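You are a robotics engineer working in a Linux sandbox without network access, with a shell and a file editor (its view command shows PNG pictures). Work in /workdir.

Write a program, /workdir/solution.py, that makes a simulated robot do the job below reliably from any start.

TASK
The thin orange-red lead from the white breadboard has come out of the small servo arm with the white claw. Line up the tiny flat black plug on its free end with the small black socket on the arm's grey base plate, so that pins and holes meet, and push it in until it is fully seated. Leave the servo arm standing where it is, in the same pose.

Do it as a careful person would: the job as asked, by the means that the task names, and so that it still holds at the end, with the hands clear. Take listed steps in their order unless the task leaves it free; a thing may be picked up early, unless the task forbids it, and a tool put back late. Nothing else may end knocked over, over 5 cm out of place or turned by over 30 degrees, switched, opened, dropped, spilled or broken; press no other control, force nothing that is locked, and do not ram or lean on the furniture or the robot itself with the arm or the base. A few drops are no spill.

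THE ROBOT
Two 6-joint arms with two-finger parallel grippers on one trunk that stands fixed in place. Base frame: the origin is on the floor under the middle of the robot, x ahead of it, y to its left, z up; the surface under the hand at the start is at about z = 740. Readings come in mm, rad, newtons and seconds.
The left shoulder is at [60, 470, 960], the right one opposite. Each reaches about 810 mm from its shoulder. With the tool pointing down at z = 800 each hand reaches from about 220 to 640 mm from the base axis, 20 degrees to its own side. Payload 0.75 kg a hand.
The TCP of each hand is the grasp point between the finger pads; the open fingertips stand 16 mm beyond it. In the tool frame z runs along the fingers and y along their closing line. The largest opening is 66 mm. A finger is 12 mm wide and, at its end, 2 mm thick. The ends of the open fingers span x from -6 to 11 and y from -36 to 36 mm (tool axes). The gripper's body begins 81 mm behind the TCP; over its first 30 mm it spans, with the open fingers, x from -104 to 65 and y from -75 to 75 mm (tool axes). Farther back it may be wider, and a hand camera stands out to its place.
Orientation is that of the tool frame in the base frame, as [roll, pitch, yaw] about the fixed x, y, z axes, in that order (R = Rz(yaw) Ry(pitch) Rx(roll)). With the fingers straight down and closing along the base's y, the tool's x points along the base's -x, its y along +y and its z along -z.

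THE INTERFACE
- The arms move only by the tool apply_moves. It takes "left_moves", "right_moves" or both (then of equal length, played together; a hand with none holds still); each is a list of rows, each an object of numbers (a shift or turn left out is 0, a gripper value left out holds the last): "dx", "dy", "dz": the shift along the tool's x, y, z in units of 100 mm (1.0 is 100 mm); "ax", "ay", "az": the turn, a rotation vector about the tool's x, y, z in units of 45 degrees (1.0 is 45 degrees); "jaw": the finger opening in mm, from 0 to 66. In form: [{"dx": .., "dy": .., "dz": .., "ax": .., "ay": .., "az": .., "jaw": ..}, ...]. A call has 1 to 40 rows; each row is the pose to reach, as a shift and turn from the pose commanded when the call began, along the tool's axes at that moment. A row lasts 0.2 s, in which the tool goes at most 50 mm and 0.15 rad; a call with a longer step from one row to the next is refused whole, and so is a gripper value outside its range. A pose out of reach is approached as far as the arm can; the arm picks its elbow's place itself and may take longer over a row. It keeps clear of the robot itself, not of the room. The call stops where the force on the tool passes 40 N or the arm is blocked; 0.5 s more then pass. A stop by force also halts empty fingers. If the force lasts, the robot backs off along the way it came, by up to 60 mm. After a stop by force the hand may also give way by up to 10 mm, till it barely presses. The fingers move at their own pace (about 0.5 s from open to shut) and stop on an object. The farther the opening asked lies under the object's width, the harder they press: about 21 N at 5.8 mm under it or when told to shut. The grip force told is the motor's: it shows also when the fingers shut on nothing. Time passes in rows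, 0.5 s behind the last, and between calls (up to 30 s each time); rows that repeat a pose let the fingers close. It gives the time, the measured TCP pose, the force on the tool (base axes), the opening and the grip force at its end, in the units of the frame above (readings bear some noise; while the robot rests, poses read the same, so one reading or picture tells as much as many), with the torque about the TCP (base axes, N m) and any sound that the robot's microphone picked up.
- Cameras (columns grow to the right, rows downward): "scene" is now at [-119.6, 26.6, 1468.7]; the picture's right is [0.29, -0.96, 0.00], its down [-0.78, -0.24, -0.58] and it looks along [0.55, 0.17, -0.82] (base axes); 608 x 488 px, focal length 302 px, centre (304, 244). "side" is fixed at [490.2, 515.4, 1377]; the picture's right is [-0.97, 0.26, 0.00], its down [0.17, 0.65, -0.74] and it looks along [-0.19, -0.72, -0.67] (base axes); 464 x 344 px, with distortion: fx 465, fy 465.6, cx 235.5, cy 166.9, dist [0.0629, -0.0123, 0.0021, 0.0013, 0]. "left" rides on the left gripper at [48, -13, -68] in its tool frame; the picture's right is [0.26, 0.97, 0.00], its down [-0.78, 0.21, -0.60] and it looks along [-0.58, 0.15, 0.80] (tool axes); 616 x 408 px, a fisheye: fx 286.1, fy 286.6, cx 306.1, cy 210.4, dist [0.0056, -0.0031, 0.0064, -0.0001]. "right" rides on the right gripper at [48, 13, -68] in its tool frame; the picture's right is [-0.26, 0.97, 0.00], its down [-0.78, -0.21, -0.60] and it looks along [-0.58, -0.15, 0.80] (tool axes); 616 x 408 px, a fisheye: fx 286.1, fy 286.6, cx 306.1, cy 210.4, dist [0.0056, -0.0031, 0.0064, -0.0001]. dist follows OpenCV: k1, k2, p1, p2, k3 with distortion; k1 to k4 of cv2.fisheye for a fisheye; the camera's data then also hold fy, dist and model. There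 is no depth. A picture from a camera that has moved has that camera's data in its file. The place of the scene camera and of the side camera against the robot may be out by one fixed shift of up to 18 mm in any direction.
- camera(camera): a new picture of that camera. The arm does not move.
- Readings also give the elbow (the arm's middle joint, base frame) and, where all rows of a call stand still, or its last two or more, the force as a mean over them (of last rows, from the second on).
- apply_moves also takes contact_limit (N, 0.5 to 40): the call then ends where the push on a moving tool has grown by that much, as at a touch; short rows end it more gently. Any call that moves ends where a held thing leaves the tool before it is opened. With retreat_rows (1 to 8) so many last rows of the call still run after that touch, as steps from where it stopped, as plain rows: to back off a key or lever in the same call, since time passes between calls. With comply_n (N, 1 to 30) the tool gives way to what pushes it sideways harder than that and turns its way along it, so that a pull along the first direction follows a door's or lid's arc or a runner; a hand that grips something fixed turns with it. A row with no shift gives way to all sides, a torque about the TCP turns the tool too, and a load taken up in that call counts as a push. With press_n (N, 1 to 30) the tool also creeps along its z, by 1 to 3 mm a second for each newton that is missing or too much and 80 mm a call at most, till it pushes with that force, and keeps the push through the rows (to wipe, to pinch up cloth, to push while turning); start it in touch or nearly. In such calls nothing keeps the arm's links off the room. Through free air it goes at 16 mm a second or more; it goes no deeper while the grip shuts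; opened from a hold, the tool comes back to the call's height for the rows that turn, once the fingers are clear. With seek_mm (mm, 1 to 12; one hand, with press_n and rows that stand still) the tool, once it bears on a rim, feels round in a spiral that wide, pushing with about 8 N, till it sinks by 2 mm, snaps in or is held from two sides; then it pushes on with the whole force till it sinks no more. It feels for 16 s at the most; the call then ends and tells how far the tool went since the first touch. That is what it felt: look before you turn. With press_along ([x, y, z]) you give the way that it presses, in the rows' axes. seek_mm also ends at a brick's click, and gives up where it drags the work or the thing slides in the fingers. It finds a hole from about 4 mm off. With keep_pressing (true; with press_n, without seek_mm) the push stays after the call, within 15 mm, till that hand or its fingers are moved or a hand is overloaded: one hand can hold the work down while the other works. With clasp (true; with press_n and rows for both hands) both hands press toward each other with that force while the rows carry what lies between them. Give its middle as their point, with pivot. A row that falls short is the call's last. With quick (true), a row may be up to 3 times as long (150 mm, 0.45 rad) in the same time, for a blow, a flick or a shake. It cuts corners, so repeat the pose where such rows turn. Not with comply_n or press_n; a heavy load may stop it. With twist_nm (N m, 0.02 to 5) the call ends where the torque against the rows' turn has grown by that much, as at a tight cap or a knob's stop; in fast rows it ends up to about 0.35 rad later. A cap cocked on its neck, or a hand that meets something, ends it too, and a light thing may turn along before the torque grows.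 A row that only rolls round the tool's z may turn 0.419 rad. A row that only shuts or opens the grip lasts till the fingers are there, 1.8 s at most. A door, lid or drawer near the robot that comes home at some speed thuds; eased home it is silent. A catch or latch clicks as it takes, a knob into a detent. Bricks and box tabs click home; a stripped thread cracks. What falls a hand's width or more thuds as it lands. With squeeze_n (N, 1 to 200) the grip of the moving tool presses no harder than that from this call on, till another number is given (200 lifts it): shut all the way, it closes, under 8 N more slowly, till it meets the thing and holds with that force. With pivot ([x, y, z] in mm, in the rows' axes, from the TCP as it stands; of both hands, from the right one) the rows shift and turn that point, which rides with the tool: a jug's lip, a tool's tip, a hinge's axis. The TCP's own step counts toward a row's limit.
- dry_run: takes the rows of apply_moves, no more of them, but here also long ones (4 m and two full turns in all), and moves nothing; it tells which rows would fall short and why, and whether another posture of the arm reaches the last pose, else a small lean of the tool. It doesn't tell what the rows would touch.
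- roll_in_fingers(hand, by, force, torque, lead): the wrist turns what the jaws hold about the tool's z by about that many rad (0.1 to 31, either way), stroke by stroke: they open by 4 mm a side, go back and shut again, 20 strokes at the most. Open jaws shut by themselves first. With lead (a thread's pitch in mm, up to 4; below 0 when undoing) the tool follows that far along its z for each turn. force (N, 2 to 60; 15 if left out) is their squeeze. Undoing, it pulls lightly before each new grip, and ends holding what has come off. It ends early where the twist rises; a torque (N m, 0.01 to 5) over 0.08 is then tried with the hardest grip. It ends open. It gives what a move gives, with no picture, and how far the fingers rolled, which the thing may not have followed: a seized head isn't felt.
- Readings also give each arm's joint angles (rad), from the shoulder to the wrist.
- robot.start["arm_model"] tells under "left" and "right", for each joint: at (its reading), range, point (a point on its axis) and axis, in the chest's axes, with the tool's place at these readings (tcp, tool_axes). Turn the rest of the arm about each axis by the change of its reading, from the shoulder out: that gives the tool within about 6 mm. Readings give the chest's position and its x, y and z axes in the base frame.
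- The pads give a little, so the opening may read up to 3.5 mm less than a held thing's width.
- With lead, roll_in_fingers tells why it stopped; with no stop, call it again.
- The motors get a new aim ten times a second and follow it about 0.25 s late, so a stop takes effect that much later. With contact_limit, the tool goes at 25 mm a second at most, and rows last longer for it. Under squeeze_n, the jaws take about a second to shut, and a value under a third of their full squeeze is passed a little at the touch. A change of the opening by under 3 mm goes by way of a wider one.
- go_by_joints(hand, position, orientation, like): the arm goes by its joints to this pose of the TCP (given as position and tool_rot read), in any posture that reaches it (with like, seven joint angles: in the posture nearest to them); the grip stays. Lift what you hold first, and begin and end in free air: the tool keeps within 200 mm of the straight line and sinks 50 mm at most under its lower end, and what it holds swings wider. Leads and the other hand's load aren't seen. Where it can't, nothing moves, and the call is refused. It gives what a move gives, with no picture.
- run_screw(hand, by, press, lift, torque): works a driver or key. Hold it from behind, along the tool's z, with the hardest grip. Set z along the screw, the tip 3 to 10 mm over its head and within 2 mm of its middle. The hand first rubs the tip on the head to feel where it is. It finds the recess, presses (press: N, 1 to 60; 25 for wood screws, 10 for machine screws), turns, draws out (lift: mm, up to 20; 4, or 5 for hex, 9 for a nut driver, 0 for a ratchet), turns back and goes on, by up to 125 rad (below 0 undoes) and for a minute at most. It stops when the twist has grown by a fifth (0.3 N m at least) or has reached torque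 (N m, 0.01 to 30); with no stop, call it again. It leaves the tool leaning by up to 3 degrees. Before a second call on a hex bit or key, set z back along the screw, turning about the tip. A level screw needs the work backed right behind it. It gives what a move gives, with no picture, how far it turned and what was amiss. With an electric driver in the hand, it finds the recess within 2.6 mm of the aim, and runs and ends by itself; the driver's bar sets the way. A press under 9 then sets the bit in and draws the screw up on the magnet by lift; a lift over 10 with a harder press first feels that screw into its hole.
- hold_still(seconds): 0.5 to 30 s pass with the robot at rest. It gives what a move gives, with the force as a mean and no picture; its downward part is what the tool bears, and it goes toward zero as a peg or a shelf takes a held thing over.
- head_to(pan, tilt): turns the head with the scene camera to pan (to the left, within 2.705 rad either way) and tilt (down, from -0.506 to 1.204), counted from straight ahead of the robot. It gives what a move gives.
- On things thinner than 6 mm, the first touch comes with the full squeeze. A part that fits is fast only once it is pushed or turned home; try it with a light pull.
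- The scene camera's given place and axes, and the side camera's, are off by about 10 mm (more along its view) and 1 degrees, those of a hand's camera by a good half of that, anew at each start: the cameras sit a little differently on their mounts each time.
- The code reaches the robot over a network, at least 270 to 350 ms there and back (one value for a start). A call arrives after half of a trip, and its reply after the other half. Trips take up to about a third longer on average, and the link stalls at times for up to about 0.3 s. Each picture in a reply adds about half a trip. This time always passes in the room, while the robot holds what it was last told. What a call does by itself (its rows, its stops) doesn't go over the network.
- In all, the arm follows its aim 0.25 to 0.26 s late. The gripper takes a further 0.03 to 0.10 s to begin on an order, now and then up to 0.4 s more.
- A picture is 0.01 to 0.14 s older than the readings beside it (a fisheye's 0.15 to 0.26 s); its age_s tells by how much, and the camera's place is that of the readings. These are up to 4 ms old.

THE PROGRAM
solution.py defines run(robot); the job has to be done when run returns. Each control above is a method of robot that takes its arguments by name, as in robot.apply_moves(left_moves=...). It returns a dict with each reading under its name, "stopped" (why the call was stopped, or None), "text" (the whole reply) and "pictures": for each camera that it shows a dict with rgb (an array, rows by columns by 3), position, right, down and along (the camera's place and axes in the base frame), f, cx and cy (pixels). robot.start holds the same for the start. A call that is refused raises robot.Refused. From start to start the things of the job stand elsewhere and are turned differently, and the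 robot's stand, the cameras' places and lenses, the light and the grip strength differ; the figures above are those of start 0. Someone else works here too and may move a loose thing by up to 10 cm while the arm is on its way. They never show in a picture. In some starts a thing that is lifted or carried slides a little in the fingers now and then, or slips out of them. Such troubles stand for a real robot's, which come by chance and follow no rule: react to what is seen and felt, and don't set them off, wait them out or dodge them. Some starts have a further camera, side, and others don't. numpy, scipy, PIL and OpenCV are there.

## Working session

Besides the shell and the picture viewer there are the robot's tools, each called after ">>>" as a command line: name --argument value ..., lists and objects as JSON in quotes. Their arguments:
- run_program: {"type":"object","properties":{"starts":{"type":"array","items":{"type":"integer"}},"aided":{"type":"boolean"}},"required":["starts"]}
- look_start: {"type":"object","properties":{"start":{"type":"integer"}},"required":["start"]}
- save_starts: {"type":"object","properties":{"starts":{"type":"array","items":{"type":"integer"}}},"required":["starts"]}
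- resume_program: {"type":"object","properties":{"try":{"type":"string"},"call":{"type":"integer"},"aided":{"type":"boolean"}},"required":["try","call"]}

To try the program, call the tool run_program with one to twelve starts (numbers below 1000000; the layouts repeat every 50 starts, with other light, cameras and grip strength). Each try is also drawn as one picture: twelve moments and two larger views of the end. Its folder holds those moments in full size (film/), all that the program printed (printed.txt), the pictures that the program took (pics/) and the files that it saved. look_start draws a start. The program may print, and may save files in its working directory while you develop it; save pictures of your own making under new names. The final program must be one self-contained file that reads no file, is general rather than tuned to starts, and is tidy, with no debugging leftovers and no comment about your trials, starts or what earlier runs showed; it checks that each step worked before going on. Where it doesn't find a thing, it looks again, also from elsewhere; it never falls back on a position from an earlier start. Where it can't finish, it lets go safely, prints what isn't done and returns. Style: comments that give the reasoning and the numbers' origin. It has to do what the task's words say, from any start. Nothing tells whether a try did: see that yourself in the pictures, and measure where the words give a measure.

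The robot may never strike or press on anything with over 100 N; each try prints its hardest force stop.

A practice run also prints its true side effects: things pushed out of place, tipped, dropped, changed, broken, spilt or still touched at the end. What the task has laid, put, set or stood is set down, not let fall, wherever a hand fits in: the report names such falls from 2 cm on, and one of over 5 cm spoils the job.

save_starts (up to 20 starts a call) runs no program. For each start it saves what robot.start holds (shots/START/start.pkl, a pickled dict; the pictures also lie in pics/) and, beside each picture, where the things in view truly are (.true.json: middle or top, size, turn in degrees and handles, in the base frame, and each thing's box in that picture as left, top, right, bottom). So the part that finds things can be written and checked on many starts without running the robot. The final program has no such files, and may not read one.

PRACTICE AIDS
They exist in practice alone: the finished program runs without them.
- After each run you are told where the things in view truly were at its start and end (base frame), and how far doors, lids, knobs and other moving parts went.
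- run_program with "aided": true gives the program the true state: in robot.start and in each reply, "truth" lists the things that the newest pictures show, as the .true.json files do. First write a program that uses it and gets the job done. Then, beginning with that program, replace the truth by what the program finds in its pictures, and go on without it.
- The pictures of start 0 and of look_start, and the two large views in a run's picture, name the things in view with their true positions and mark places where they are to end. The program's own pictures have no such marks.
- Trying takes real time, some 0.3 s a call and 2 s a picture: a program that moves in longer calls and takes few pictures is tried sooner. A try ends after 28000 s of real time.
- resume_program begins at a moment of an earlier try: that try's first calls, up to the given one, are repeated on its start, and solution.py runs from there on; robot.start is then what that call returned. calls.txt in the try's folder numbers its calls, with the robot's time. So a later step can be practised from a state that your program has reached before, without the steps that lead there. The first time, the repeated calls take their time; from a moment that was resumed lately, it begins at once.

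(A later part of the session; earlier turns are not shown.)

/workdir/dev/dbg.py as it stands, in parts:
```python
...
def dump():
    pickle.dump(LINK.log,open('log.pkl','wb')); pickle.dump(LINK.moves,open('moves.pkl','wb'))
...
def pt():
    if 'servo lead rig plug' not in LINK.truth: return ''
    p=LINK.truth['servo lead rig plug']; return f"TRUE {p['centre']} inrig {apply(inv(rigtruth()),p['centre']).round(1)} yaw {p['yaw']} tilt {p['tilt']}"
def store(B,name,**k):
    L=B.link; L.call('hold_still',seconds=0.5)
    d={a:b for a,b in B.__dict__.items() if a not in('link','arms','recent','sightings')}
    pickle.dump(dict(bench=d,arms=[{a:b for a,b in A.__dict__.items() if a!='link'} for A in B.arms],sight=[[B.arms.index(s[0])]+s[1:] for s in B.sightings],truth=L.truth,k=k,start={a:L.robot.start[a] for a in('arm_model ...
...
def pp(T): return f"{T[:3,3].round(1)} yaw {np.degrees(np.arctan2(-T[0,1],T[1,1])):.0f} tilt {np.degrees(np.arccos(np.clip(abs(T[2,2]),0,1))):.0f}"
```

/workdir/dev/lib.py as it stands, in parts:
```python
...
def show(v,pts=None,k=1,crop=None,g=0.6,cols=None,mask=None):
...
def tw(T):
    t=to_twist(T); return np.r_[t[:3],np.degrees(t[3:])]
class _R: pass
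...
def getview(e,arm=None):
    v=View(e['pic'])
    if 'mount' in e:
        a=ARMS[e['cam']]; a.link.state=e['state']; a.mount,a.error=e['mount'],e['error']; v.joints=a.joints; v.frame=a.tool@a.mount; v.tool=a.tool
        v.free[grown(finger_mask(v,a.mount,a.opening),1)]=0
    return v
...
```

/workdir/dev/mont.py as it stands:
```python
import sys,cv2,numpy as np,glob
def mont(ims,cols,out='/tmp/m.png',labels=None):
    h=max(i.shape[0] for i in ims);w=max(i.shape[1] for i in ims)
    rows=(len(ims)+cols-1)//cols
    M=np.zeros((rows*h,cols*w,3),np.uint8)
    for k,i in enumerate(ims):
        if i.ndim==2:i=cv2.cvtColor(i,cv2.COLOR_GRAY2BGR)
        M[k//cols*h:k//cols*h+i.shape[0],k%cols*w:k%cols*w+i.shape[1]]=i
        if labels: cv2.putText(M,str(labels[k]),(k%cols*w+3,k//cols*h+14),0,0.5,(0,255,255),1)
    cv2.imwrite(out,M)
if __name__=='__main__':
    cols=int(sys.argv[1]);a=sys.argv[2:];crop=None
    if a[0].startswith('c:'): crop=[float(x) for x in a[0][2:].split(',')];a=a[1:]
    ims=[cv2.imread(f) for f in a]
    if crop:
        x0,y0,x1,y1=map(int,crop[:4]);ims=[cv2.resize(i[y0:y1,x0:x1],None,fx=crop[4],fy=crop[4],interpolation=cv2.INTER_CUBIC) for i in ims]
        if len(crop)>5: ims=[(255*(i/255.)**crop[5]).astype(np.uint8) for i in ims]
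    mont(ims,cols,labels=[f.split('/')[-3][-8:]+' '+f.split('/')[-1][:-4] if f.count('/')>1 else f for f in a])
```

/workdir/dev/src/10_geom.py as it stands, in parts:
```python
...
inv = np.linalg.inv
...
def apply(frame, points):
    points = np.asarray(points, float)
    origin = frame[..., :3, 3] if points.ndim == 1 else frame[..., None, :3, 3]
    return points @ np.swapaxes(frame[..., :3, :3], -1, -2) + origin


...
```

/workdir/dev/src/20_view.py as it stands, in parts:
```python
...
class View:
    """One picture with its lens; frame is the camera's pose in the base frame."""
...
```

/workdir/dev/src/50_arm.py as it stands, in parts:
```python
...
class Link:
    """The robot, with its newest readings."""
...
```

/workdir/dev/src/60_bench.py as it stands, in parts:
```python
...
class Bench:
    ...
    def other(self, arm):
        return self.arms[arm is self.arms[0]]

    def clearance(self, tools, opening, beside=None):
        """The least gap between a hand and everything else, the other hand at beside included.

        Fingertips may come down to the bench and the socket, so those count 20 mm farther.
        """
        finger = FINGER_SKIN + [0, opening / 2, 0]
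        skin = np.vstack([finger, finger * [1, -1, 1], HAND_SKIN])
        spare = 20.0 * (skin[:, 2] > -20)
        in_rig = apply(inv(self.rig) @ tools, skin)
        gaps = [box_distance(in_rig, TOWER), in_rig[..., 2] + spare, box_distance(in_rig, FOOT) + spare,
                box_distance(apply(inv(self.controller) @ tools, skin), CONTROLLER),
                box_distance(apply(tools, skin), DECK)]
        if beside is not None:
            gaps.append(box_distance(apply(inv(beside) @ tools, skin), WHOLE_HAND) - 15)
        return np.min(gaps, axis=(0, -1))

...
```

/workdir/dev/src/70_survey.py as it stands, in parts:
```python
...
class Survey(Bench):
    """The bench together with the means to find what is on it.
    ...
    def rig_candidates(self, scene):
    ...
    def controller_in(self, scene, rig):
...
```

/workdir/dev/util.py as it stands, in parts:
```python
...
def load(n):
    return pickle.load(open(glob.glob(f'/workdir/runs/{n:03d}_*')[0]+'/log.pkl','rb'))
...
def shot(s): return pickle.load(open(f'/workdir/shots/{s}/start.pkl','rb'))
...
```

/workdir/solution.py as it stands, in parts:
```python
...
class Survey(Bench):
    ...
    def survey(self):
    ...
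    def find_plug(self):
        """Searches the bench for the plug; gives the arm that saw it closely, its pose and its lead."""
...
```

```bash
cd /workdir/dev; cat src/70_survey.py dbg.py y2.py lib.py util.py
```

```text
# ---------------------------------------------------------------- finding things

# How far an arm may be off: the described 2 to 6 degrees lie mostly in the wrist.
ERROR_SPREAD = np.array([0.015, 0.015, 0.015, 0.04, 0.04, 0.04, 0.5, 0.5, 1.5])
RIG_MIDDLE = np.array([15.0, 0.0, 45.0])


def on_bench(place):
    return pose([place[0], place[1], TABLE], about(Z, place[2]))


def within_reach(points):
    return (points[..., 0] > 240) & (points[..., 0] < 760) & (np.abs(points[..., 1]) < 450)


class Survey(Bench):
    """The bench together with the means to find what is on it.

    The servo arm doubles as a calibration target: each view of it gives the hand's true
    pose against it, and all such sightings together give its place and the arms' errors.
    """

    def __init__(self, link):
        super().__init__(link)
        self.sightings, self.places, self.misfit = [], np.zeros((0, 3)), 0.0
        self.recent = []

    def survey(self):
        for arm in self.arms:
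            arm.jump(arm.inverse(arm.rest))
        trouble = "the scene camera does not show the servo arm"
        for pan, tilt in ((0.0, 0.9), (-0.25, 1.05)):
            self.link.call("head_to", pan=pan, tilt=tilt)
            scene = self.link.picture("scene")
            for rig in self.rig_candidates(scene):
                self.rig, self.controller = rig, self.controller_in(scene, rig)
                try:
                    for arm in self.by_distance(rig[:3, 3]):
                        self.calibrate(arm)
                except Failed as failure:
                    trouble = str(failure)
                    self.park(arm)
                    continue
                # The scene camera misplaces the breadboard by about as much as the servo arm.
                self.controller = shifted(self.controller, np.clip((self.rig - rig)[:3, 3], -20, 20) / 2)
                return
        raise Failed(trouble)

    def by_distance(self, point):
        return sorted(self.arms, key=lambda arm: length(arm.shoulder - point))

    def rig_candidates(self, scene):
        turns, found = np.radians(np.arange(0, 360, 8)), []
        for seed in itertools.product((350, 550), (-300, -100, 100, 300), [0]):
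            _, rig = match_shape(scene, RIG, on_bench(seed), 110, turns)
            score, rig = match_shape(scene, RIG, rig, 20, turns)
            in_camera = inv(scene.frame) @ rig
            sight = (scene, lambda x: in_camera @ pose([*x[:2], 0], about(Z, x[2])), rig_outline(scene))
            found.append((score + fit_outlines([sight], [10, 10, 0.1], (3, 2, 2))[2], rig))
        best = []
        for _, rig in sorted(found, key=lambda entry: -entry[0]):
            if within_reach(rig[:3, 3]) and all(length((rig - old)[:3, 3]) > 30 for old in best):
                best.append(rig)
        return best[:2]

    def controller_in(self, scene, rig):
        scene = copy.copy(scene)
        taken = scene.silhouette(rig, RIG)
        for arm in self.arms:
            taken |= scene.silhouette(arm.tool, WHOLE_HAND)
        scene.grey = np.where(grown(taken, 8), scene.bench.mean(), scene.grey)
        found = [match_shape(scene, DISC, on_bench(seed), 110, [0.0])
                 for seed in itertools.product((450, 650), range(-300, 301, 200), [0])]
        return max(found, key=lambda entry: entry[0] + within_reach(entry[1][:3, 3]))[1]

    def calibrate(self, arm):
        """Finds where the arm's camera sits on the hand, and where the hand truly is."""
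        views, fitted, mounted = [], 0, False
        while fitted < 4:
            if len(views) == fitted + 3:
                raise Failed(f"the {arm.hand} hand's pictures do not match the servo arm")
            view = self.view_of(arm, apply(self.rig, RIG_MIDDLE), (250, 280, 310), views, margin=45.0)
            views.append(view)
            if not mounted:
                # Two openings tell the camera's distance from the fingers.
                shots = [(view, arm.opening)]
                arm.grip(30)
                mount, share = fit_mount(arm.hand, shots + [(arm.look(), arm.opening)])
                if share < 0.75:
                    continue
                arm.mount, mounted = mount, True
            fitted += self.sight_rig(arm, view)
        self.recent += [(arm, view) for view in views]
        self.park(arm)

    def sight_rig(self, arm, view):
        """Takes in a view of the whole servo arm; tells whether the model fitted it."""
        view.frame = arm.true_pose(view.joints) @ arm.mount
        for reach, turns in ((60, range(-10, 11, 5)), (130, range(0, 360, 8))):
            _, guess = match_shape(view, RIG, self.rig, reach, np.radians(turns))
            _, guess = match_shape(view, RIG, guess, 25, np.radians(range(-12, 13, 4)))
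            in_camera = inv(view.frame) @ guess @ pose(RIG_MIDDLE)
            sight = (view, lambda x: in_camera @ from_twist(x) @ pose(-RIG_MIDDLE), rig_outline(view))
            fits = [fit_outlines([sight], np.repeat([10, 0.06], 3), (12, 10, 7, 5, 3, 2, 2), np.r_[offset, 0, 0, 0])
                    for offset in np.vstack([np.zeros(3), 8 * sphere(6)])]
            x, covariance, share = max(fits, key=lambda fit: fit[2])
            if share > 0.75:
                # Beyond the fit's own doubt, the arm's model is good to 0.5 mm and 0.2 degrees.
                weight = np.linalg.cholesky(inv(4 * covariance + np.diag(np.repeat([0.5, 0.0035], 3) ** 2))).T
                self.add_sighting(arm, view.joints, arm.mount @ in_camera @ from_twist(x), weight)
                return True
        return False

    def add_sighting(self, arm, joints, in_tool, weight):
        def residuals(x):
            errors, places = x[:18].reshape(2, 9), x[18:].reshape(-1, 3)
            misses = [w @ to_twist(inv(on_bench(places[k]) @ pose(RIG_MIDDLE)) @ a.true_pose(q, errors[self.arms.index(a)]) @ seen)
                      for a, q, seen, w, k in self.sightings]
            return np.concatenate([*misses, *(errors / ERROR_SPREAD)])

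        def solve(places):
            self.sightings[-1][-1] = len(places) - 1
            start = np.concatenate([*(a.error for a in self.arms), *places])
            return least_squares(residuals, start, x_scale="jac")

        self.sightings.append([arm, joints, in_tool, weight, 0])
        fit = solve(self.places) if len(self.places) else None
        if fit is None or fit.cost > self.misfit + 40:
            # No error of the arms explains this sighting: the servo arm stands somewhere new.
            rig = arm.true_pose(joints) @ in_tool @ pose(-RIG_MIDDLE)
            fit = solve([*self.places, [*rig[:2, 3], np.arctan2(rig[1, 0], rig[0, 0])]])
        self.arms[0].error, self.arms[1].error = fit.x[:18].reshape(2, 9)
        self.places, self.misfit = fit.x[18:].reshape(-1, 3), fit.cost
        self.rig = on_bench(self.places[-1])

    def could_be_plug(self, points):
        return (within_reach(points) & (box_distance(apply(inv(self.rig), points), np.vstack([RIG, TOWER])) > 3)
                & (length(apply(inv(self.controller), points)[..., :2]) > 140))

    def likely_places(self):
        """Where on the bench the recent views suggest the plug, the likeliest first."""
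        points, weights = np.zeros((0, 3)), np.zeros(0)
        for arm, view in self.recent:
            view.frame = arm.true_pose(view.joints) @ arm.mount
            pixels, sure = plug_spots(view)
            found = view.on_level(pixels, TABLE + 6)
            keep = self.could_be_plug(found) & ~sample(grown(view.silhouette(self.rig, np.vstack([RIG, TOWER])), 3), pixels, order=0)
            points, weights = np.vstack([points, found[keep]]), np.r_[weights, sure[keep]]
        places = []
        while len(points):
            close = length(points[:, None] - points) < 20
            best = np.argmax(close @ weights + 0.1 * weights)
            if close[best] @ weights > 0.5:
                places.append(points[best])
            points, weights = points[~close[best]], weights[~close[best]]
        return places

    def find_plug(self):
        """Searches the bench for the plug; gives the arm that saw it closely, its pose and its lead."""
        here, there = self.rig[:3, 3], self.controller[:3, 3]
        across = np.cross(unit(there - here), [0, 0, 100])
        for share, side in ((0.35, -0.7), (0.3, 0.5), (0, -1), (0, 1), (0.6, -1.5), (-0.3, 0), (0.6, 1.2)):
            target = here + share * (there - here) + side * across
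            target[0] = np.clip(target[0], 320, 600)
            arm, views = self.take_turn(target), []
            for _ in range(2):
                views.append(self.view_of(arm, target, (280, 320, 360), views))
            self.recent += [(arm, view) for view in views]
            places, self.recent = self.likely_places(), []
            for place in places[:2]:
                arm = self.take_turn(place)
                try:
                    return (arm, *self.inspect(arm, place))
                except Failed as failure:
                    print(failure)
        raise Failed("the plug is nowhere to be seen")

    def take_turn(self, point):
        arm, other = self.by_distance(point)
        self.park(other)
        return arm

    def inspect(self, arm, near):
        """The plug's pose and its lead, from three close views that agree."""
        views = []
        for _ in range(6):
            views.append(self.view_of(arm, near + [0, 0, 8], (150, 180, 215), views[-3:], small=True))
            self.recent.append((arm, views[-1]))
            places = [p for p in plug_places(views[-3:]) if self.could_be_plug(p) and length(p - near) < 130]
            places.sort(key=lambda place: length(place - near) > 25)
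            if len(views) < 3:
                continue
            if not places and len(views) > 3:
                break
            for place in places[:2]:
                trial = [copy.copy(view) for view in views[-3:]]
                plug, share = fit_plug(trial, place)
                lead, _ = trace_lead(trial, plug)
                if len(lead) > 5 and share > 0.6:
                    aimed, near = length(place - near) < 40, place
                    if aimed and share > 1.0 - 0.04 * len(views):
                        return plug, lead
                    break
        raise Failed(f"close views show no plug near {np.round(near)}")


# ---- development only
import pickle, time, sys, traceback
np.set_printoptions(precision=2,suppress=True,linewidth=200)
def tw(T):
    t=to_twist(T); return np.r_[t[:3],np.degrees(t[3:])]
_Link=Link
class Link(_Link):
    def __init__(self,robot):
        _Link.__init__(self,robot); self.log=[]; self.moves=[]; self.truth={}; self.n=0; self.note(robot.start); globals()['LINK']=self
    def note(self,o):
        for t in o.get('truth',[]): self.truth[t['name']]=t
    def call(self,name,**k):
        o=_Link.call(self,name,**k); self.note(o); self.n+=1
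        extra=[l for l in o['text'].split('\n') if not l.startswith(('left_','right_','chest','head','t:','left joints allow','right joints allow'))]
        if extra: print('  [%d]'%self.n,extra)
        return o
    def picture(self,camera):
        o=self.robot.camera(camera=camera); self.note(o); self.n+=1
        f=sys._getframe(1); tag=f.f_code.co_name if f.f_code.co_name!='look' else f.f_back.f_code.co_name
        self.log.append(dict(cam=camera,tag=tag,n=self.n,pic=o['pictures'][camera],state={k:v for k,v in self.state.items() if k not in('pictures','arm_model','truth')},truth=dict(self.truth)))
        a=f.f_locals.get('self')
        if isinstance(a,Arm): self.log[-1].update(mount=a.mount.copy(),error=a.error.copy())
        return View(o["pictures"][camera])
_play=Arm.play
def _logged(self,commands,*a,**k):
    c0,q0=self.command,self.joints
    _play(self,commands,*a,**k); self.link.moves.append(dict(hand=self.hand,n=self.link.n,t=self.link.state['t'],c0=c0,q0=q0,c=np.array(commands),q=self.joints,F=self.reading('ft_force'),w=self.opening,tag=sys._getframe(1).f_code.co_name))
Arm.play=_logged
def dump():
    pickle.dump(LINK.log,open('log.pkl','wb')); pickle.dump(LINK.moves,open('moves.pkl','wb'))
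def rigtruth():
    r=LINK.truth['servo claw rig']; return pose(r['centre'][:2]+[740],about(Z,np.radians(r['yaw'])))
def pt():
    if 'servo lead rig plug' not in LINK.truth: return ''
    p=LINK.truth['servo lead rig plug']; return f"TRUE {p['centre']} inrig {apply(inv(rigtruth()),p['centre']).round(1)} yaw {p['yaw']} tilt {p['tilt']}"
def store(B,name,**k):
    L=B.link; L.call('hold_still',seconds=0.5)
    d={a:b for a,b in B.__dict__.items() if a not in('link','arms','recent','sightings')}
    pickle.dump(dict(bench=d,arms=[{a:b for a,b in A.__dict__.items() if a!='link'} for A in B.arms],sight=[[B.arms.index(s[0])]+s[1:] for s in B.sightings],truth=L.truth,k=k,start={a:L.robot.start[a] for a in('arm_model','chest position')}),open(name,'wb')); print('stored',name,L.n)
def restore(robot,path,cls):
    st=pickle.load(open('/workdir/runs/'+path,'rb')); robot.start.update(st['start']); L=Link(robot); L.truth={**st['truth'],**L.truth}; B=cls(L); B.__dict__.update(st['bench'])
    for A,d in zip(B.arms,st['arms']): A.__dict__.update(d)
    B.sightings=[[B.arms[s[0]]]+s[1:] for s in st['sight']]
    return B,st['k']
def pp(T): return f"{T[:3,3].round(1)} yaw {np.degrees(np.arctan2(-T[0,1],T[1,1])):.0f} tilt {np.degrees(np.arccos(np.clip(abs(T[2,2]),0,1))):.0f}"
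def run(robot):
    L=Link(robot); B=Survey(L)
    try:
        B.survey(); print(B.places,B.misfit,B.controller[:3,3],[a.error for a in B.arms])
        A,plug,lead=B.find_plug(); print(A.hand,pp(plug),len(lead),pt())
        store(B,'s.pkl',plug=plug,lead=lead)
        k=min(32,len(lead)-3); t=lead[k+2]-lead[k-2]; T=pose([*lead[k][:2],741.],pointing_down(np.arctan2(t[1],t[0]),0))@pose(-FINGERTIP); print(lead[k],pp(T))
        B.travel(A,shifted(T,[0,0,45]),20)
        for z in (25,10,5,2,0,0): A.creep(shifted(T,[0,0,z]))
        A.creep(T,push=(0,0,-2)); A.grip(0,5); A.look(); print(A.opening,pt())
        for d,a in (([0,0,8],0),([-30,20,8],0),([0,50,8],0),([0,50,8],.6),([0,50,8],-.6),([0,50,40],-.6),([0,50,100],-.6),([0,50,100],.6),([0,50,8],.6),([0,0,60],0),([0,0,8],0)):
            M=pose(T[:3,3]+d,about(Z,a))@pose(-T[:3,3]); A.follow([A.joints_for(M@T)],pace=8); A.look(); L.picture('scene'); print(d,a,A.opening,pp(M@plug),pt())
    finally: dump()
import glob as _g
from util import *
for _f in sorted(_g.glob('/workdir/dev/src/*.py')): exec(compile(open(_f).read(),_f,'exec'))
def toolpose(st,h): return pose(st[h+'_position'],Rotation.from_euler('xyz',st[h+'_tool_rot']).as_matrix())
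def show(v,pts=None,k=1,crop=None,g=0.6,cols=None,mask=None):
    im=gam(np.ascontiguousarray(v.rgb[:,:,::-1]),g)
    if mask is not None:
        im=im.copy(); cv2.drawContours(im,cv2.findContours(mask.astype(np.uint8),cv2.RETR_LIST,cv2.CHAIN_APPROX_NONE)[0],-1,(255,100,0),1)
    x0,y0,x1,y1=[int(a) for a in crop] if crop is not None else (0,0,im.shape[1],im.shape[0])
    im=cv2.warpAffine(im,np.array([[k,0,(.5-x0)*k-.5],[0,k,(.5-y0)*k-.5]]),(int((x1-x0)*k),int((y1-y0)*k)),flags=cv2.INTER_CUBIC)
    if pts is not None:
        for i,p in enumerate(pts):
            if np.all(np.abs(p)<3000): cv2.circle(im,(int(round((p[0]-x0+.5)*k-.5)),int(round((p[1]-y0+.5)*k-.5))),1 if k>1.5 else 0,(0,255,0) if cols is None else cols[i],-1)
    return im
def tw(T):
    t=to_twist(T); return np.r_[t[:3],np.degrees(t[3:])]
class _R: pass
def fakearm(hand,s=3):
    r=_R(); r.start=shot(s); return Arm(Link(r),hand)
def turn(x=0.,y=0.,z=0.): return Rotation.from_rotvec([x,y,z]).as_matrix()
def rigof(T):
    r=T['servo claw rig']; return pose(r['centre'][:2]+[740],about(Z,np.radians(r['yaw'])))
def getview(e,arm=None):
    v=View(e['pic'])
    if 'mount' in e:
        a=ARMS[e['cam']]; a.link.state=e['state']; a.mount,a.error=e['mount'],e['error']; v.joints=a.joints; v.frame=a.tool@a.mount; v.tool=a.tool
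        v.free[grown(finger_mask(v,a.mount,a.opening),1)]=0
    return v
ARMS={h:fakearm(h) for h in HANDS}
import sys; sys.path.insert(0,'/workdir/dev')
import pickle,glob,json,numpy as np,cv2
from mont import mont
from scipy.spatial.transform import Rotation as Rot
np.set_printoptions(precision=2,suppress=True,linewidth=180)
def load(n):
    return pickle.load(open(glob.glob(f'/workdir/runs/{n:03d}_*')[0]+'/log.pkl','rb'))
def gam(im,g=0.55): return (255*(im/255.)**g).astype(np.uint8)
def bgr(e): return np.ascontiguousarray(e['pic']['rgb'][:,:,::-1])
def truth(s):
    T={}
    for f in glob.glob(f'/workdir/shots/{s}/pics/*.true.json'):
        for t in json.load(open(f))['things']: T[t['name']]=t
    return T
def shot(s): return pickle.load(open(f'/workdir/shots/{s}/start.pkl','rb'))
def grid(im,x0,y0,x1,y1,k,step=20):
    o=cv2.resize(im[y0:y1,x0:x1],None,fx=k,fy=k,interpolation=cv2.INTER_CUBIC)
    for x in range((x0+step-1)//step*step,x1,step):
        X=int((x-x0+.5)*k); cv2.putText(o,str(x),(X-12,10),0,0.35,(255,0,0),1)
        for y in range((y0+step-1)//step*step,y1,step):
            Y=int((y-y0+.5)*k); cv2.drawMarker(o,(X,Y),(255,255,0),0,5,1); cv2.putText(o,str(y),(0,Y+3),0,0.35,(255,0,0),1)
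    return o
K=dict(f=286.1,fy=286.6,cx=306.1,cy=210.4,dist=[0.0056,-0.0031,0.0064,-0.0001])
def fproj(P,K=K):
    P=np.asarray(P,float); r=np.hypot(P[...,0],P[...,1])+1e-12; t=np.arctan2(r,P[...,2]); k=K['dist']; t2=t*t
    d=t*(1+t2*(k[0]+t2*(k[1]+t2*(k[2]+t2*k[3]))))/r
    return np.stack([K['f']*d*P[...,0]+K['cx'],K['fy']*d*P[...,1]+K['cy']],-1)
def fray(uv,K=K):
    uv=np.asarray(uv,float); x=(uv[...,0]-K['cx'])/K['f']; y=(uv[...,1]-K['cy'])/K['fy']; d=np.hypot(x,y)+1e-12; t=d.copy(); k=K['dist']
    for _ in range(6): t2=t*t; t=d/(1+t2*(k[0]+t2*(k[1]+t2*(k[2]+t2*k[3]))))
    return np.stack([x/d*np.sin(t),y/d*np.sin(t),np.cos(t)],-1)
def campose(p):
    R=np.stack([p['right'],p['down'],p['along']],1); return np.array(p['position'],float),Rot.from_matrix(R).as_matrix()
def Rz(a): return Rot.from_euler('z',a).as_matrix()
def Ex(w): return Rot.from_rotvec(w).as_matrix()
def Lg(R): return Rot.from_matrix(R).as_rotvec()
```

```bash
cd /workdir/dev; cat ../runs/022_start5/printed.txt | tail -30; cat ../runs/022_start5/calls.txt; cat > t_sv.py <<'E'
from lib import *
import time
L=load(22); e=L[0]; print(e['cam'],e['tag'])
r=_R(); r.start=shot(5); B=Survey(Link(r)); B.link.state=e['state']
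scene=View(e['pic'])
t=time.time(); c=B.rig_candidates(scene); print(time.time()-t)
for rig in c:
    print(tw(rig), B.controller_in(scene,rig)[:3,3])
B.rig=c[0]; B.controller=B.controller_in(scene,c[0])
for a in B.arms: print(tw(a.tool), B.clearance(a.tool,66,B.other(a).tool))
E
python t_sv.py
```

```text
Traceback (most recent call last):
  File "solution.py", line 1076, in run
    B.survey(); print(B.places,B.misfit,B.controller[:3,3],[a.error for a in B.arms])
    ~~~~~~~~^^
  File "solution.py", line 868, in survey
    raise Failed(trouble)
<run_path>.Failed: the left hand cannot get a view of [606. 260. 785.]
1 1.9 s go_by_joints
2 3.7 s go_by_joints
3 5.1 s head_to
4 5.5 s camera
5 8.2 s head_to
6 8.6 s camera
scene surveyTraceback (most recent call last):
  File "/workdir/dev/t_sv.py", line 4, in <module>
    r=_R(); r.start=shot(5); B=Survey(Link(r)); B.link.state=e['state']
      ^^
NameError: name '_R' is not defined
```

```bash
cd /workdir/dev; sed -i 's/_R/R_/g' lib.py t_sv.py reach.py; git diff 2>/dev/null | head; grep -n "R_" lib.py reach.py | head; python t_sv.py
```

```text
lib.py:8:        im=im.copy(); cv2.drawContours(im,cv2.findContours(mask.astype(np.uint8),cv2.RETR_LIST,cv2.CHAIN_APPROX_NONE)[0],-1,(255,100,0),1)
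lib.py:10:    im=cv2.warpAffine(im,np.array([[k,0,(.5-x0)*k-.5],[0,k,(.5-y0)*k-.5]]),(int((x1-x0)*k),int((y1-y0)*k)),flags=cv2.INTER_CUBIC)
lib.py:17:class R_: pass
lib.py:19:    r=R_(); r.start=shot(s); return Arm(Link(r),hand)
reach.py:8:    P=[np.linspace(a,b,10) for part in (FINGER_BLADE,) for a,b in itertools.combinations(part,2) if abs(a[2]-b[2])>1]+[FINGERR_OOT]
scene survey
0.825120210647583
[ 373.42 -173.34  740.      0.      0.     96.  ] [629.02 314.22 740.  ]
[609.23 260.41 740.     0.     0.   168.  ] [ 391.1  -148.36  740.  ]
[ 381.3   469.7   998.2    -0.14 -179.6    -0.04] 45.0
[ 381.9  -469.3   997.6     0.32 -179.08    0.06] 45.0
```

```bash
cd /workdir/dev; sed -i 's/FINGERR_OOT/FINGER_ROOT/' reach.py; sed -i 's/skin), WHOLE_HAND) - 15)/skin), WHOLE_HAND, 75.0) - 15)/' src/60_bench.py; cat src/*.py dbg.py y2.py > ../solution.py
```

```text
(no output)
```

>>> run_program --starts '[5]' --aided true

```text
start 5: the program ran to its end; ended at 142 s after 80 calls; force stops 0; side effects: servo lead is still touched; picture: runs/023_start5/film.png
truly, at the start (base frame, mm): servo lead rig plug middle [381.0, 77.0, 746.0], turned 31.0 degrees; servo claw rig middle [359.0, -158.0, 765.0], turned 98.0 degrees; claw finger middle [359.0, -18.0, 828.0], turned to 17.5 degrees (shut 0.0, open 35.0); claw turntable middle [363.0, -158.0, 815.0], turned to -0.0 degrees (shut -75.0, open 75.0); claw thumb middle [319.0, -24.0, 828.0], turned to 17.5 degrees (shut 0.0, open 35.0); claw boom middle [361.0, -111.0, 826.0], turned to -0.0 degrees (shut -25.0, open 50.0); claw wrist middle [351.0, -58.0, 815.0], turned to 0.0 degrees (shut -75.0, open 75.0); tilt knob middle [513.0, 219.0, 769.0], turned to -50.0 degrees (shut -150.0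, open 150.0); roll knob middle [494.0, 244.0, 769.0], turned to -0.0 degrees (shut -150.0, open 150.0); claw knob middle [533.0, 194.0, 769.0], turned to 0.0 degrees (shut -150.0, open 150.0); pan knob middle [474.0, 269.0, 769.0], turned to 0.0 degrees (shut -150.0, open 150.0); servo lead middle [543.0, 157.0, 761.0]; knob board middle [522.0, 237.0, 760.0], turned -52.0 degrees; crocodile clip middle [550.0, 312.0, 800.0], turned -142.0 degrees; claw wire middle [566.0, 294.0, 798.0]; crocodile clip middle [608.0, 238.0, 793.0], turned -142.0 degrees
truly, at the end (base frame, mm): servo lead rig plug middle [387.0, 65.0, 747.0], turned 24.0 degrees; servo claw rig middle [359.0, -158.0, 765.0], turned 98.0 degrees; claw finger middle [359.0, -18.0, 828.0], turned to 17.5 degrees (shut 0.0, open 35.0); servo lead middle [543.0, 154.0, 763.0]; claw wrist middle [351.0, -58.0, 815.0], turned to 0.0 degrees (shut -75.0, open 75.0); claw thumb middle [319.0, -24.0, 828.0], turned to 17.5 degrees (shut 0.0, open 35.0); claw knob middle [533.0, 194.0, 769.0], turned to 0.0 degrees (shut -150.0, open 150.0); tilt knob middle [513.0, 219.0, 769.0], turned to -50.0 degrees (shut -150.0, open 150.0); knob board middle [522.0, 237.0, 760.0], turned -52.0 degrees; claw boom middle [361.0, -111.0, 826.0], turned to -0.0 degrees (shut -25.0, open 50.0); claw turntable middle [363.0, -158.0, 815.0], turned to -0.0 degrees (shut -75.0, open 75.0); tilt wire middle [599.0, 280.0, 801.0]; weight disc middle [598.0, 313.0, 768.0], turned -102.0 degrees; green test lead middle [731.0, -110.0, 763.0]; stripboard middle [475.0, -645.0, 748.0], turned -84.0 degrees; breadboard middle [634.0, 321.0, 806.0], turned -142.0 degrees
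truly, parts that move: claw finger turns from 0 (shut) to 35 (open) degrees: 17.5 at the start, 17.5 to 17.5 on the way, 17.5 at the end; claw turntable turns from -75 (shut) to 75 (open) degrees: -0 at the start, -0 to -0 on the way, -0 at the end; claw thumb turns from 0 (shut) to 35 (open) degrees: 17.5 at the start, 17.5 to 17.5 on the way, 17.5 at the end; claw boom turns from -25 (shut) to 50 (open) degrees: -0 at the start, -0 to -0 on the way, -0 at the end; claw wrist turns from -75 (shut) to 75 (open) degrees: 0 at the start, 0 to 0 on the way, 0 at the end; tilt knob turns from -150 (shut) to 150 (open) degrees: -50 at the start, -50 to -50 on the way, -50 at the end; roll knob turns from -150 (shut) to 150 (open) degrees: -0 at the start, -0 to -0 on the way, -0 at the end; claw knob turns from -150 (shut) to 150 (open) degrees: 0 at the start, 0 to 0 on the way, 0 at the end
[[ 355.85 -162.12    1.71]] 22.77810156717522 [620.24 319.83 740.  ] [array([-0.01, -0.  ,  0.  ,  0.04, -0.01,  0.02,  0.21,  0.21, -0.23]), array([-0.01, -0.  ,  0.01, -0.01,  0.02, -0.02, -0.15,  0.12, -1.41])]
left [379.3  72.4 745. ] yaw 31 tilt 3 46 TRUE [381.0, 77.0, 746.0] inrig [229.7 -54.5   6. ] yaw 31.0 tilt 2
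stored s.pkl 37
[451.38  39.48 741.  ] [454.4  40.7 757. ] yaw 22 tilt 0
0.4 TRUE [381.0, 77.0, 746.0] inrig [229.7 -54.5   6. ] yaw 31.0 tilt 1
[0, 0, 8] 0 0.4 [379.3  72.4 753. ] yaw 31 tilt 3 TRUE [381.0, 77.0, 746.0] inrig [229.7 -54.5   6. ] yaw 34.0 tilt 3
[-30, 20, 8] 0 0.4 [349.3  92.4 753. ] yaw 31 tilt 3 TRUE [358.0, 93.0, 747.0] inrig [248.7 -33.9   7. ] yaw 23.0 tilt 20
[0, 50, 8] 0 0.4 [379.3 122.4 753. ] yaw 31 tilt 3 TRUE [365.0, 104.0, 746.0] inrig [258.6 -42.4   6. ] yaw 58.0 tilt 1
[0, 50, 8] 0.6 0.4 [374.6  74.4 753. ] yaw 65 tilt 3 TRUE [377.0, 91.0, 746.0] inrig [244.1 -52.5   6. ] yaw 57.0 tilt 10
[0, 50, 8] -0.6 0.4 [410.3 159.2 753. ] yaw -3 tilt 3 TRUE [374.0, 143.0, 746.0] inrig [296.  -56.7   6. ] yaw 43.0 tilt 1
[0, 50, 40] -0.6 0.4 [410.3 159.2 785. ] yaw -3 tilt 3 TRUE [394.0, 150.0, 749.0] inrig [300.1 -77.5   9. ] yaw 14.0 tilt 42
[0, 50, 100] -0.6 0.4 [410.3 159.2 845. ] yaw -3 tilt 3 TRUE [417.0, 112.0, 770.0] inrig [259.3 -95.   30. ] yaw -13.0 tilt 80
[0, 50, 100] 0.6 0.4 [374.6  74.4 845. ] yaw 65 tilt 3 TRUE [428.0, 62.0, 768.0] inrig [208.3 -98.9  28. ] yaw 52.0 tilt 83
[0, 50, 8] 0.6 0.4 [374.6  74.4 753. ] yaw 65 tilt 3 TRUE [399.0, 63.0, 749.0] inrig [213.3 -70.4   9. ] yaw 62.0 tilt 54
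[0, 0, 60] 0 0.4 [379.3  72.4 805. ] yaw 31 tilt 3 TRUE [398.0, 57.0, 748.0] inrig [207.5 -68.5   8. ] yaw 28.0 tilt 65
[0, 0, 8] 0 0.4 [379.3  72.4 753. ] yaw 31 tilt 3 TRUE [387.0, 65.0, 748.0] inrig [216.9 -58.8   8. ] yaw 24.0 tilt 23
```

View /workdir/runs/023_start5/film.png

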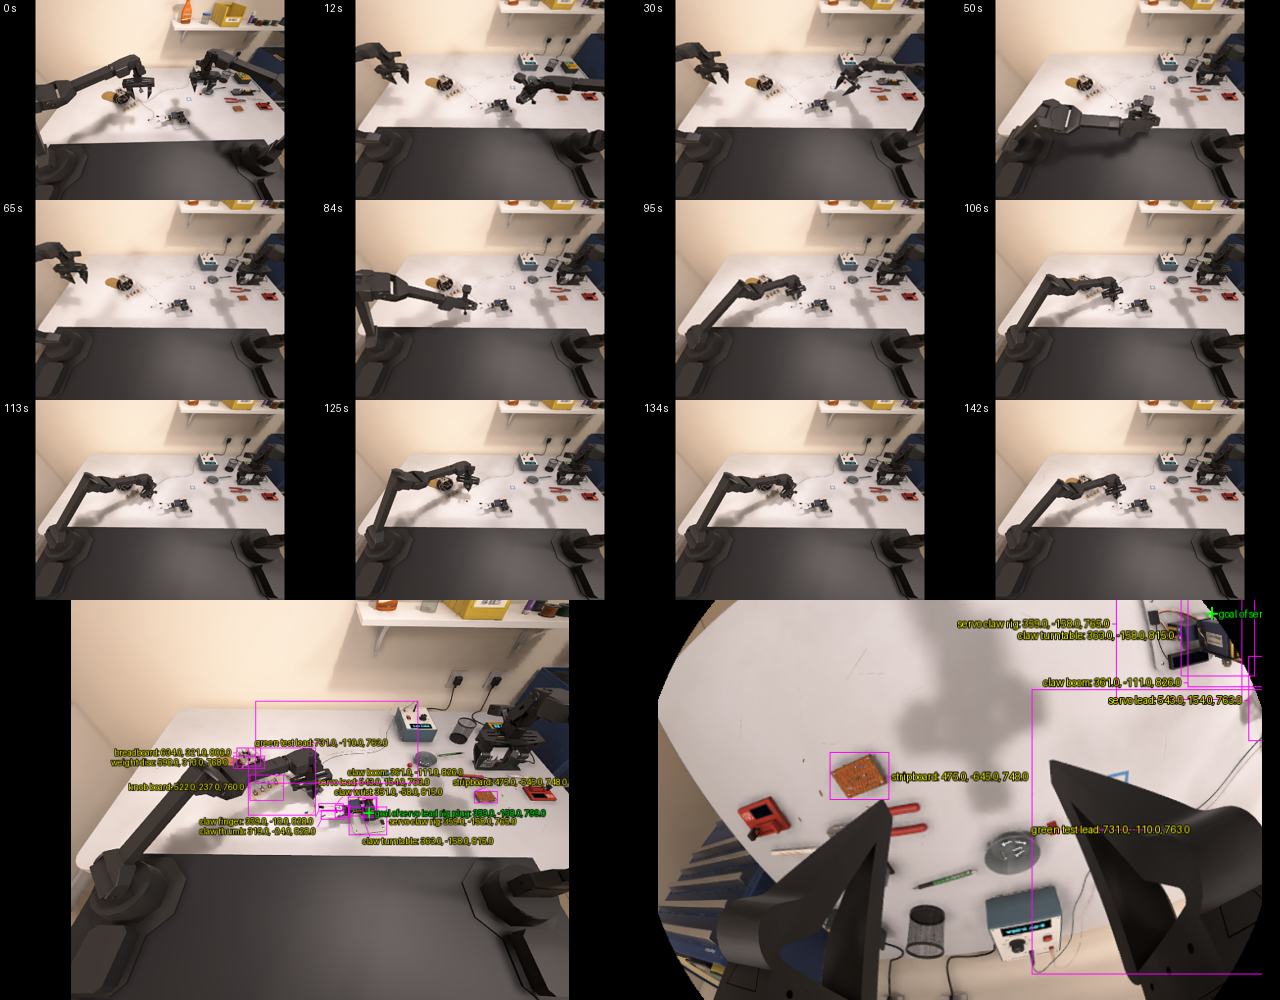

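```bash
cd /workdir/dev; cat > t1.py <<'E'
from lib import *
L=load(23)
print([(i,e['cam'][0],e['tag']) for i,e in enumerate(L)])
st=pickle.load(open('/workdir/runs/023_start5/s.pkl','rb')); plug,lead=st['k']['plug'],st['k']['lead']
print(apply(inv(plug),lead)[::3].round(0).tolist())
ims=[show(getview(L[i]),g=0.9) for i in (8,9,11,12,16,28)]
cv2.imwrite('/tmp/a.png',np.vstack([np.hstack(ims[i:i+2]) for i in (0,2,4)]))
E
python t1.py
```

```text
[(0, 's', 'survey'), (1, 'r', 'view_of'), (2, 'r', 'calibrate'), (3, 'r', 'view_of'), (4, 'r', 'view_of'), (5, 'r', 'view_of'), (6, 'l', 'view_of'), (7, 'l', 'calibrate'), (8, 'l', 'view_of'), (9, 'l', 'view_of'), (10, 'l', 'view_of'), (11, 'l', 'view_of'), (12, 'l', 'view_of'), (13, 'l', 'view_of'), (14, 'l', 'view_of'), (15, 'l', 'view_of'), (16, 'l', 'run'), (17, 'l', 'run'), (18, 's', 'run'), (19, 'l', 'run'), (20, 's', 'run'), (21, 'l', 'run'), (22, 's', 'run'), (23, 'l', 'run'), (24, 's', 'run'), (25, 'l', 'run'), (26, 's', 'run'), (27, 'l', 'run'), (28, 's', 'run'), (29, 'l', 'run'), (30, 's', 'run'), (31, 'l', 'run'), (32, 's', 'run'), (33, 'l', 'run'), (34, 's', 'run'), (35, 'l', 'run'), (36, 's', 'run'), (37, 'l', 'run'), (38, 's', 'run')]
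[[0.0, 0.0, 6.0], [-3.0, -0.0, 17.0], [-13.0, -3.0, 23.0], [-18.0, -13.0, 20.0], [-16.0, -23.0, 14.0], [-10.0, -32.0, 8.0], [-3.0, -40.0, 3.0], [5.0, -47.0, -2.0], [15.0, -54.0, -5.0], [26.0, -59.0, -5.0], [37.0, -64.0, -6.0], [49.0, -66.0, -6.0], [60.0, -66.0, -6.0], [72.0, -65.0, -8.0], [84.0, -64.0, -10.0], [95.0, -60.0, -11.0]]Traceback (most recent call last):
  File "/workdir/dev/t1.py", line 7, in <module>
    cv2.imwrite('/tmp/a.png',np.vstack([np.hstack(ims[i:i+2]) for i in (0,2,4)]))
                                        ~~~~~~~~~^^^^^^^^^^^^
    return _nx.concatenate(arrs, 1, dtype=dtype, casting=casting)
           ~~~~~~~~~~~~~~~^^^^^^^^^^^^^^^^^^^^^^^^^^^^^^^^^^^^^^^
ValueError: all the input array dimensions except for the concatenation axis must match exactly, but along dimension 0, the array at index 0 has size 408 and the array at index 1 has size 488
```

View /tmp/a.png

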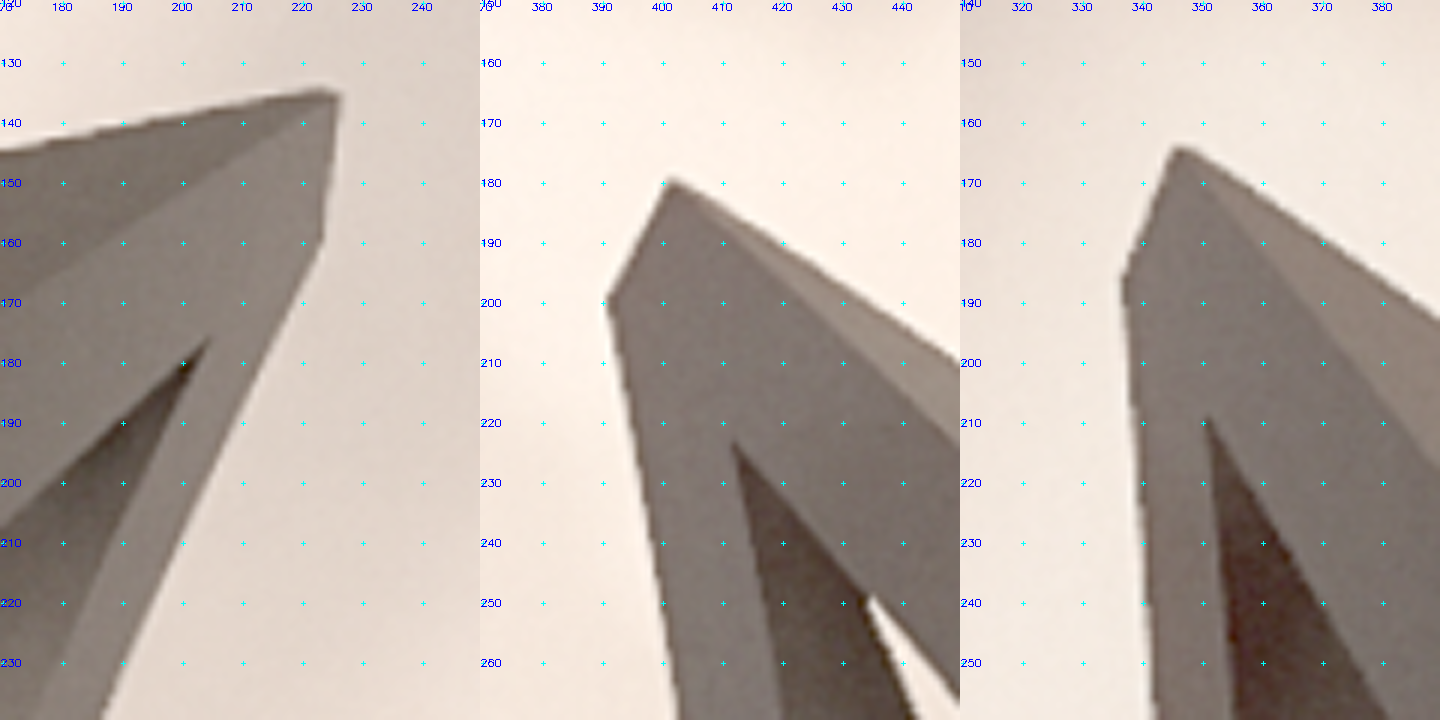

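```bash
cd /workdir/dev; sed -i 's/16,28/16,29/; /^print/d' t1.py; python t1.py
```

```text
(no output)
```

View /tmp/a.png

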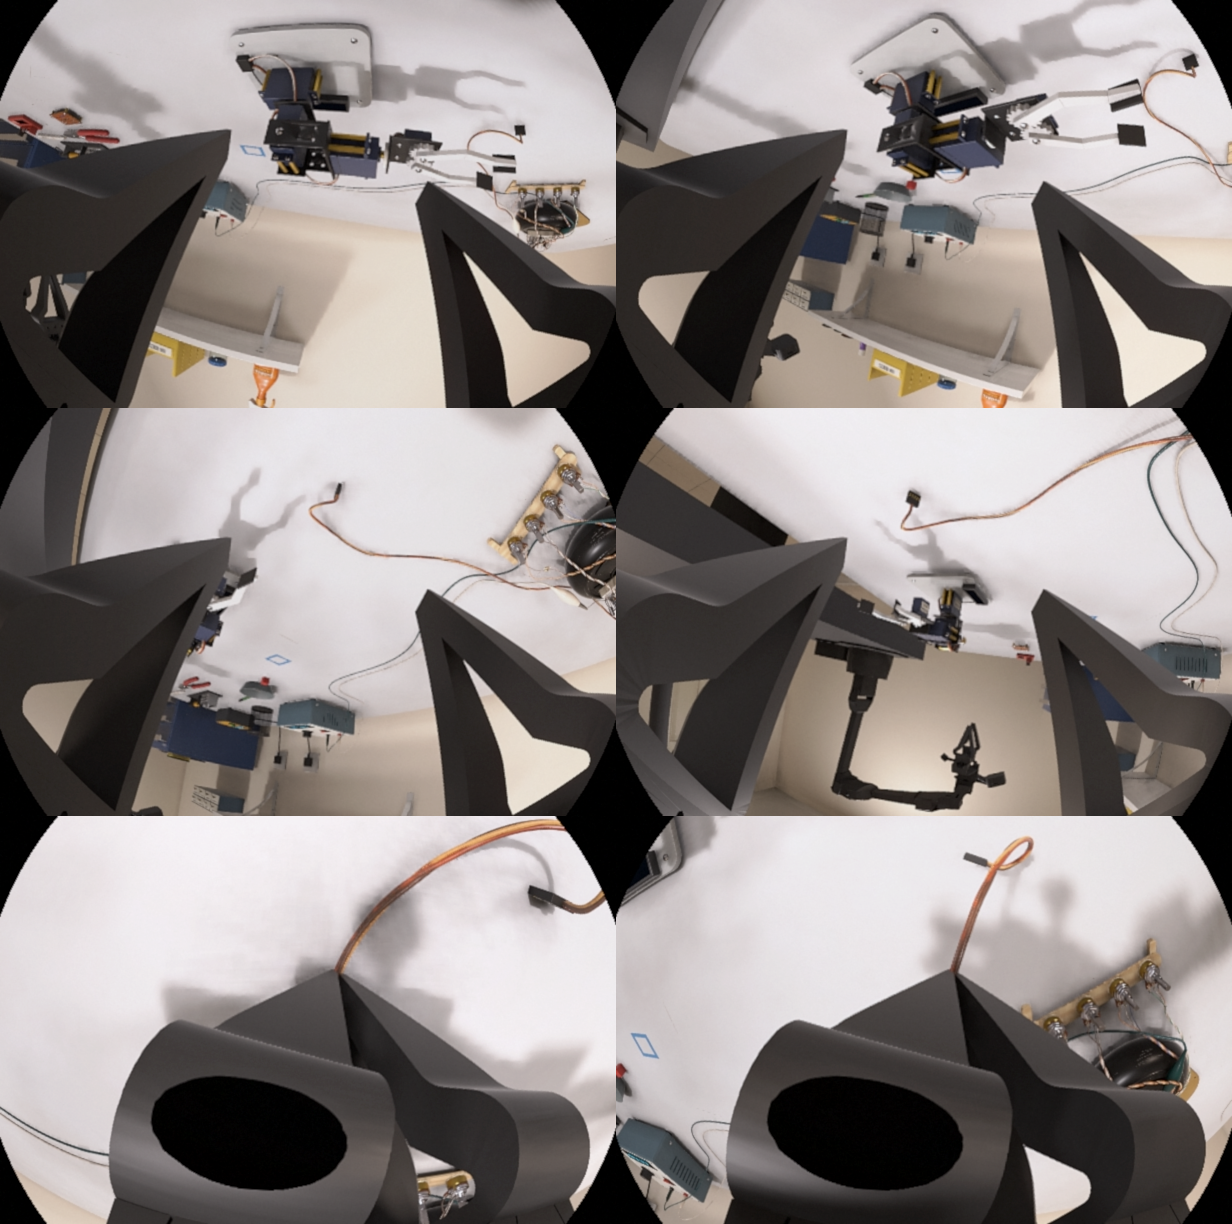

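```bash
cd /workdir/dev; cat > y2.py <<'E'
def run(robot):
    L=Link(robot); B=Survey(L)
    try:
        B.survey(); print(B.places,B.misfit,B.controller[:3,3])
        A,plug,lead=B.find_plug(); print(A.hand,pp(plug),len(lead),pt())
        store(B,'s.pkl',plug=plug,lead=lead)
    finally: dump()
E
cat src/*.py dbg.py y2.py > ../solution.py
```

```text
(no output)
```

>>> run_program --starts '[7]' --aided true

```text
start 7: the program ran to its end; ended at 91 s after 39 calls; force stops 0; side effects: none; picture: runs/024_start7/film.png
truly, at the start (base frame, mm): servo lead rig plug middle [501.0, 182.0, 746.0], turned -157.0 degrees; servo claw rig middle [433.0, 1.0, 765.0], turned 112.0 degrees; claw turntable middle [436.0, 2.0, 815.0], turned to -0.0 degrees (shut -75.0, open 75.0); claw boom middle [424.0, 48.0, 826.0], turned to -0.0 degrees (shut -25.0, open 50.0); claw wrist middle [401.0, 96.0, 815.0], turned to 0.0 degrees (shut -75.0, open 75.0); claw thumb middle [363.0, 122.0, 828.0], turned to 17.5 degrees (shut 0.0, open 35.0); claw finger middle [399.0, 137.0, 828.0], turned to 17.5 degrees (shut 0.0, open 35.0); pan knob middle [524.0, 319.0, 769.0], turned to 0.0 degrees (shut -150.0, open 150.0); roll knob middle [544.0, 294.0, 769.0], turned to -0.0 degrees (shut -150.0, open 150.0); tilt knob middle [563.0, 269.0, 769.0], turned to -50.0 degrees (shut -150.0, open 150.0); claw knob middle [583.0, 244.0, 769.0], turned to 0.0 degrees (shut -150.0, open 150.0); knob board middle [572.0, 287.0, 760.0], turned -52.0 degrees; crocodile clip middle [600.0, 362.0, 800.0], turned -142.0 degrees; claw wire middle [616.0, 344.0, 798.0]; roll wire middle [603.0, 366.0, 793.0]; pan wire middle [605.0, 365.0, 794.0]
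truly, at the end (base frame, mm): servo lead rig plug middle [501.0, 182.0, 746.0], turned -157.0 degrees; servo claw rig middle [433.0, 1.0, 765.0], turned 112.0 degrees; claw finger middle [399.0, 137.0, 828.0], turned to 17.5 degrees (shut 0.0, open 35.0); claw knob middle [583.0, 244.0, 769.0], turned to 0.0 degrees (shut -150.0, open 150.0); tilt knob middle [563.0, 269.0, 769.0], turned to -50.0 degrees (shut -150.0, open 150.0); roll knob middle [544.0, 294.0, 769.0], turned to -0.0 degrees (shut -150.0, open 150.0); claw wrist middle [401.0, 96.0, 815.0], turned to 0.0 degrees (shut -75.0, open 75.0); knob board middle [572.0, 287.0, 760.0], turned -52.0 degrees; pan knob middle [524.0, 319.0, 769.0], turned to 0.0 degrees (shut -150.0, open 150.0); claw thumb middle [363.0, 122.0, 828.0], turned to 17.5 degrees (shut 0.0, open 35.0); claw boom middle [424.0, 48.0, 826.0], turned to -0.0 degrees (shut -25.0, open 50.0); servo lead middle [648.0, 238.0, 758.0]; crocodile clip middle [658.0, 288.0, 793.0], turned -142.0 degrees; claw turntable middle [436.0, 2.0, 815.0], turned to -0.0 degrees (shut -75.0, open 75.0); claw wire middle [616.0, 344.0, 798.0]; crocodile clip middle [600.0, 362.0, 800.0], turned -142.0 degrees
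truly, parts that move: claw turntable turns from -75 (shut) to 75 (open) degrees: -0 at the start, -0 to -0 on the way, -0 at the end; claw boom turns from -25 (shut) to 50 (open) degrees: -0 at the start, -0 to -0 on the way, -0 at the end; claw wrist turns from -75 (shut) to 75 (open) degrees: 0 at the start, 0 to 0 on the way, 0 at the end; claw thumb turns from 0 (shut) to 35 (open) degrees: 17.5 at the start, 17.5 to 17.5 on the way, 17.5 at the end; claw finger turns from 0 (shut) to 35 (open) degrees: 17.5 at the start, 17.5 to 17.5 on the way, 17.5 at the end; pan knob turns from -150 (shut) to 150 (open) degrees: 0 at the start, 0 to 0 on the way, 0 at the end; roll knob turns from -150 (shut) to 150 (open) degrees: -0 at the start, -0 to -0 on the way, -0 at the end; tilt knob turns from -150 (shut) to 150 (open) degrees: -50 at the start, -50 to -50 on the way, -50 at the end
[[428.17  -2.54   1.95]] 8.54964204756823 [651.9  361.53 740.  ]
left [498.  177.4 746.4] yaw 22 tilt 1 44 TRUE [501.0, 182.0, 746.0] inrig [ 142.3 -130.9    6. ] yaw -157.0 tilt 0
stored s.pkl 39
```

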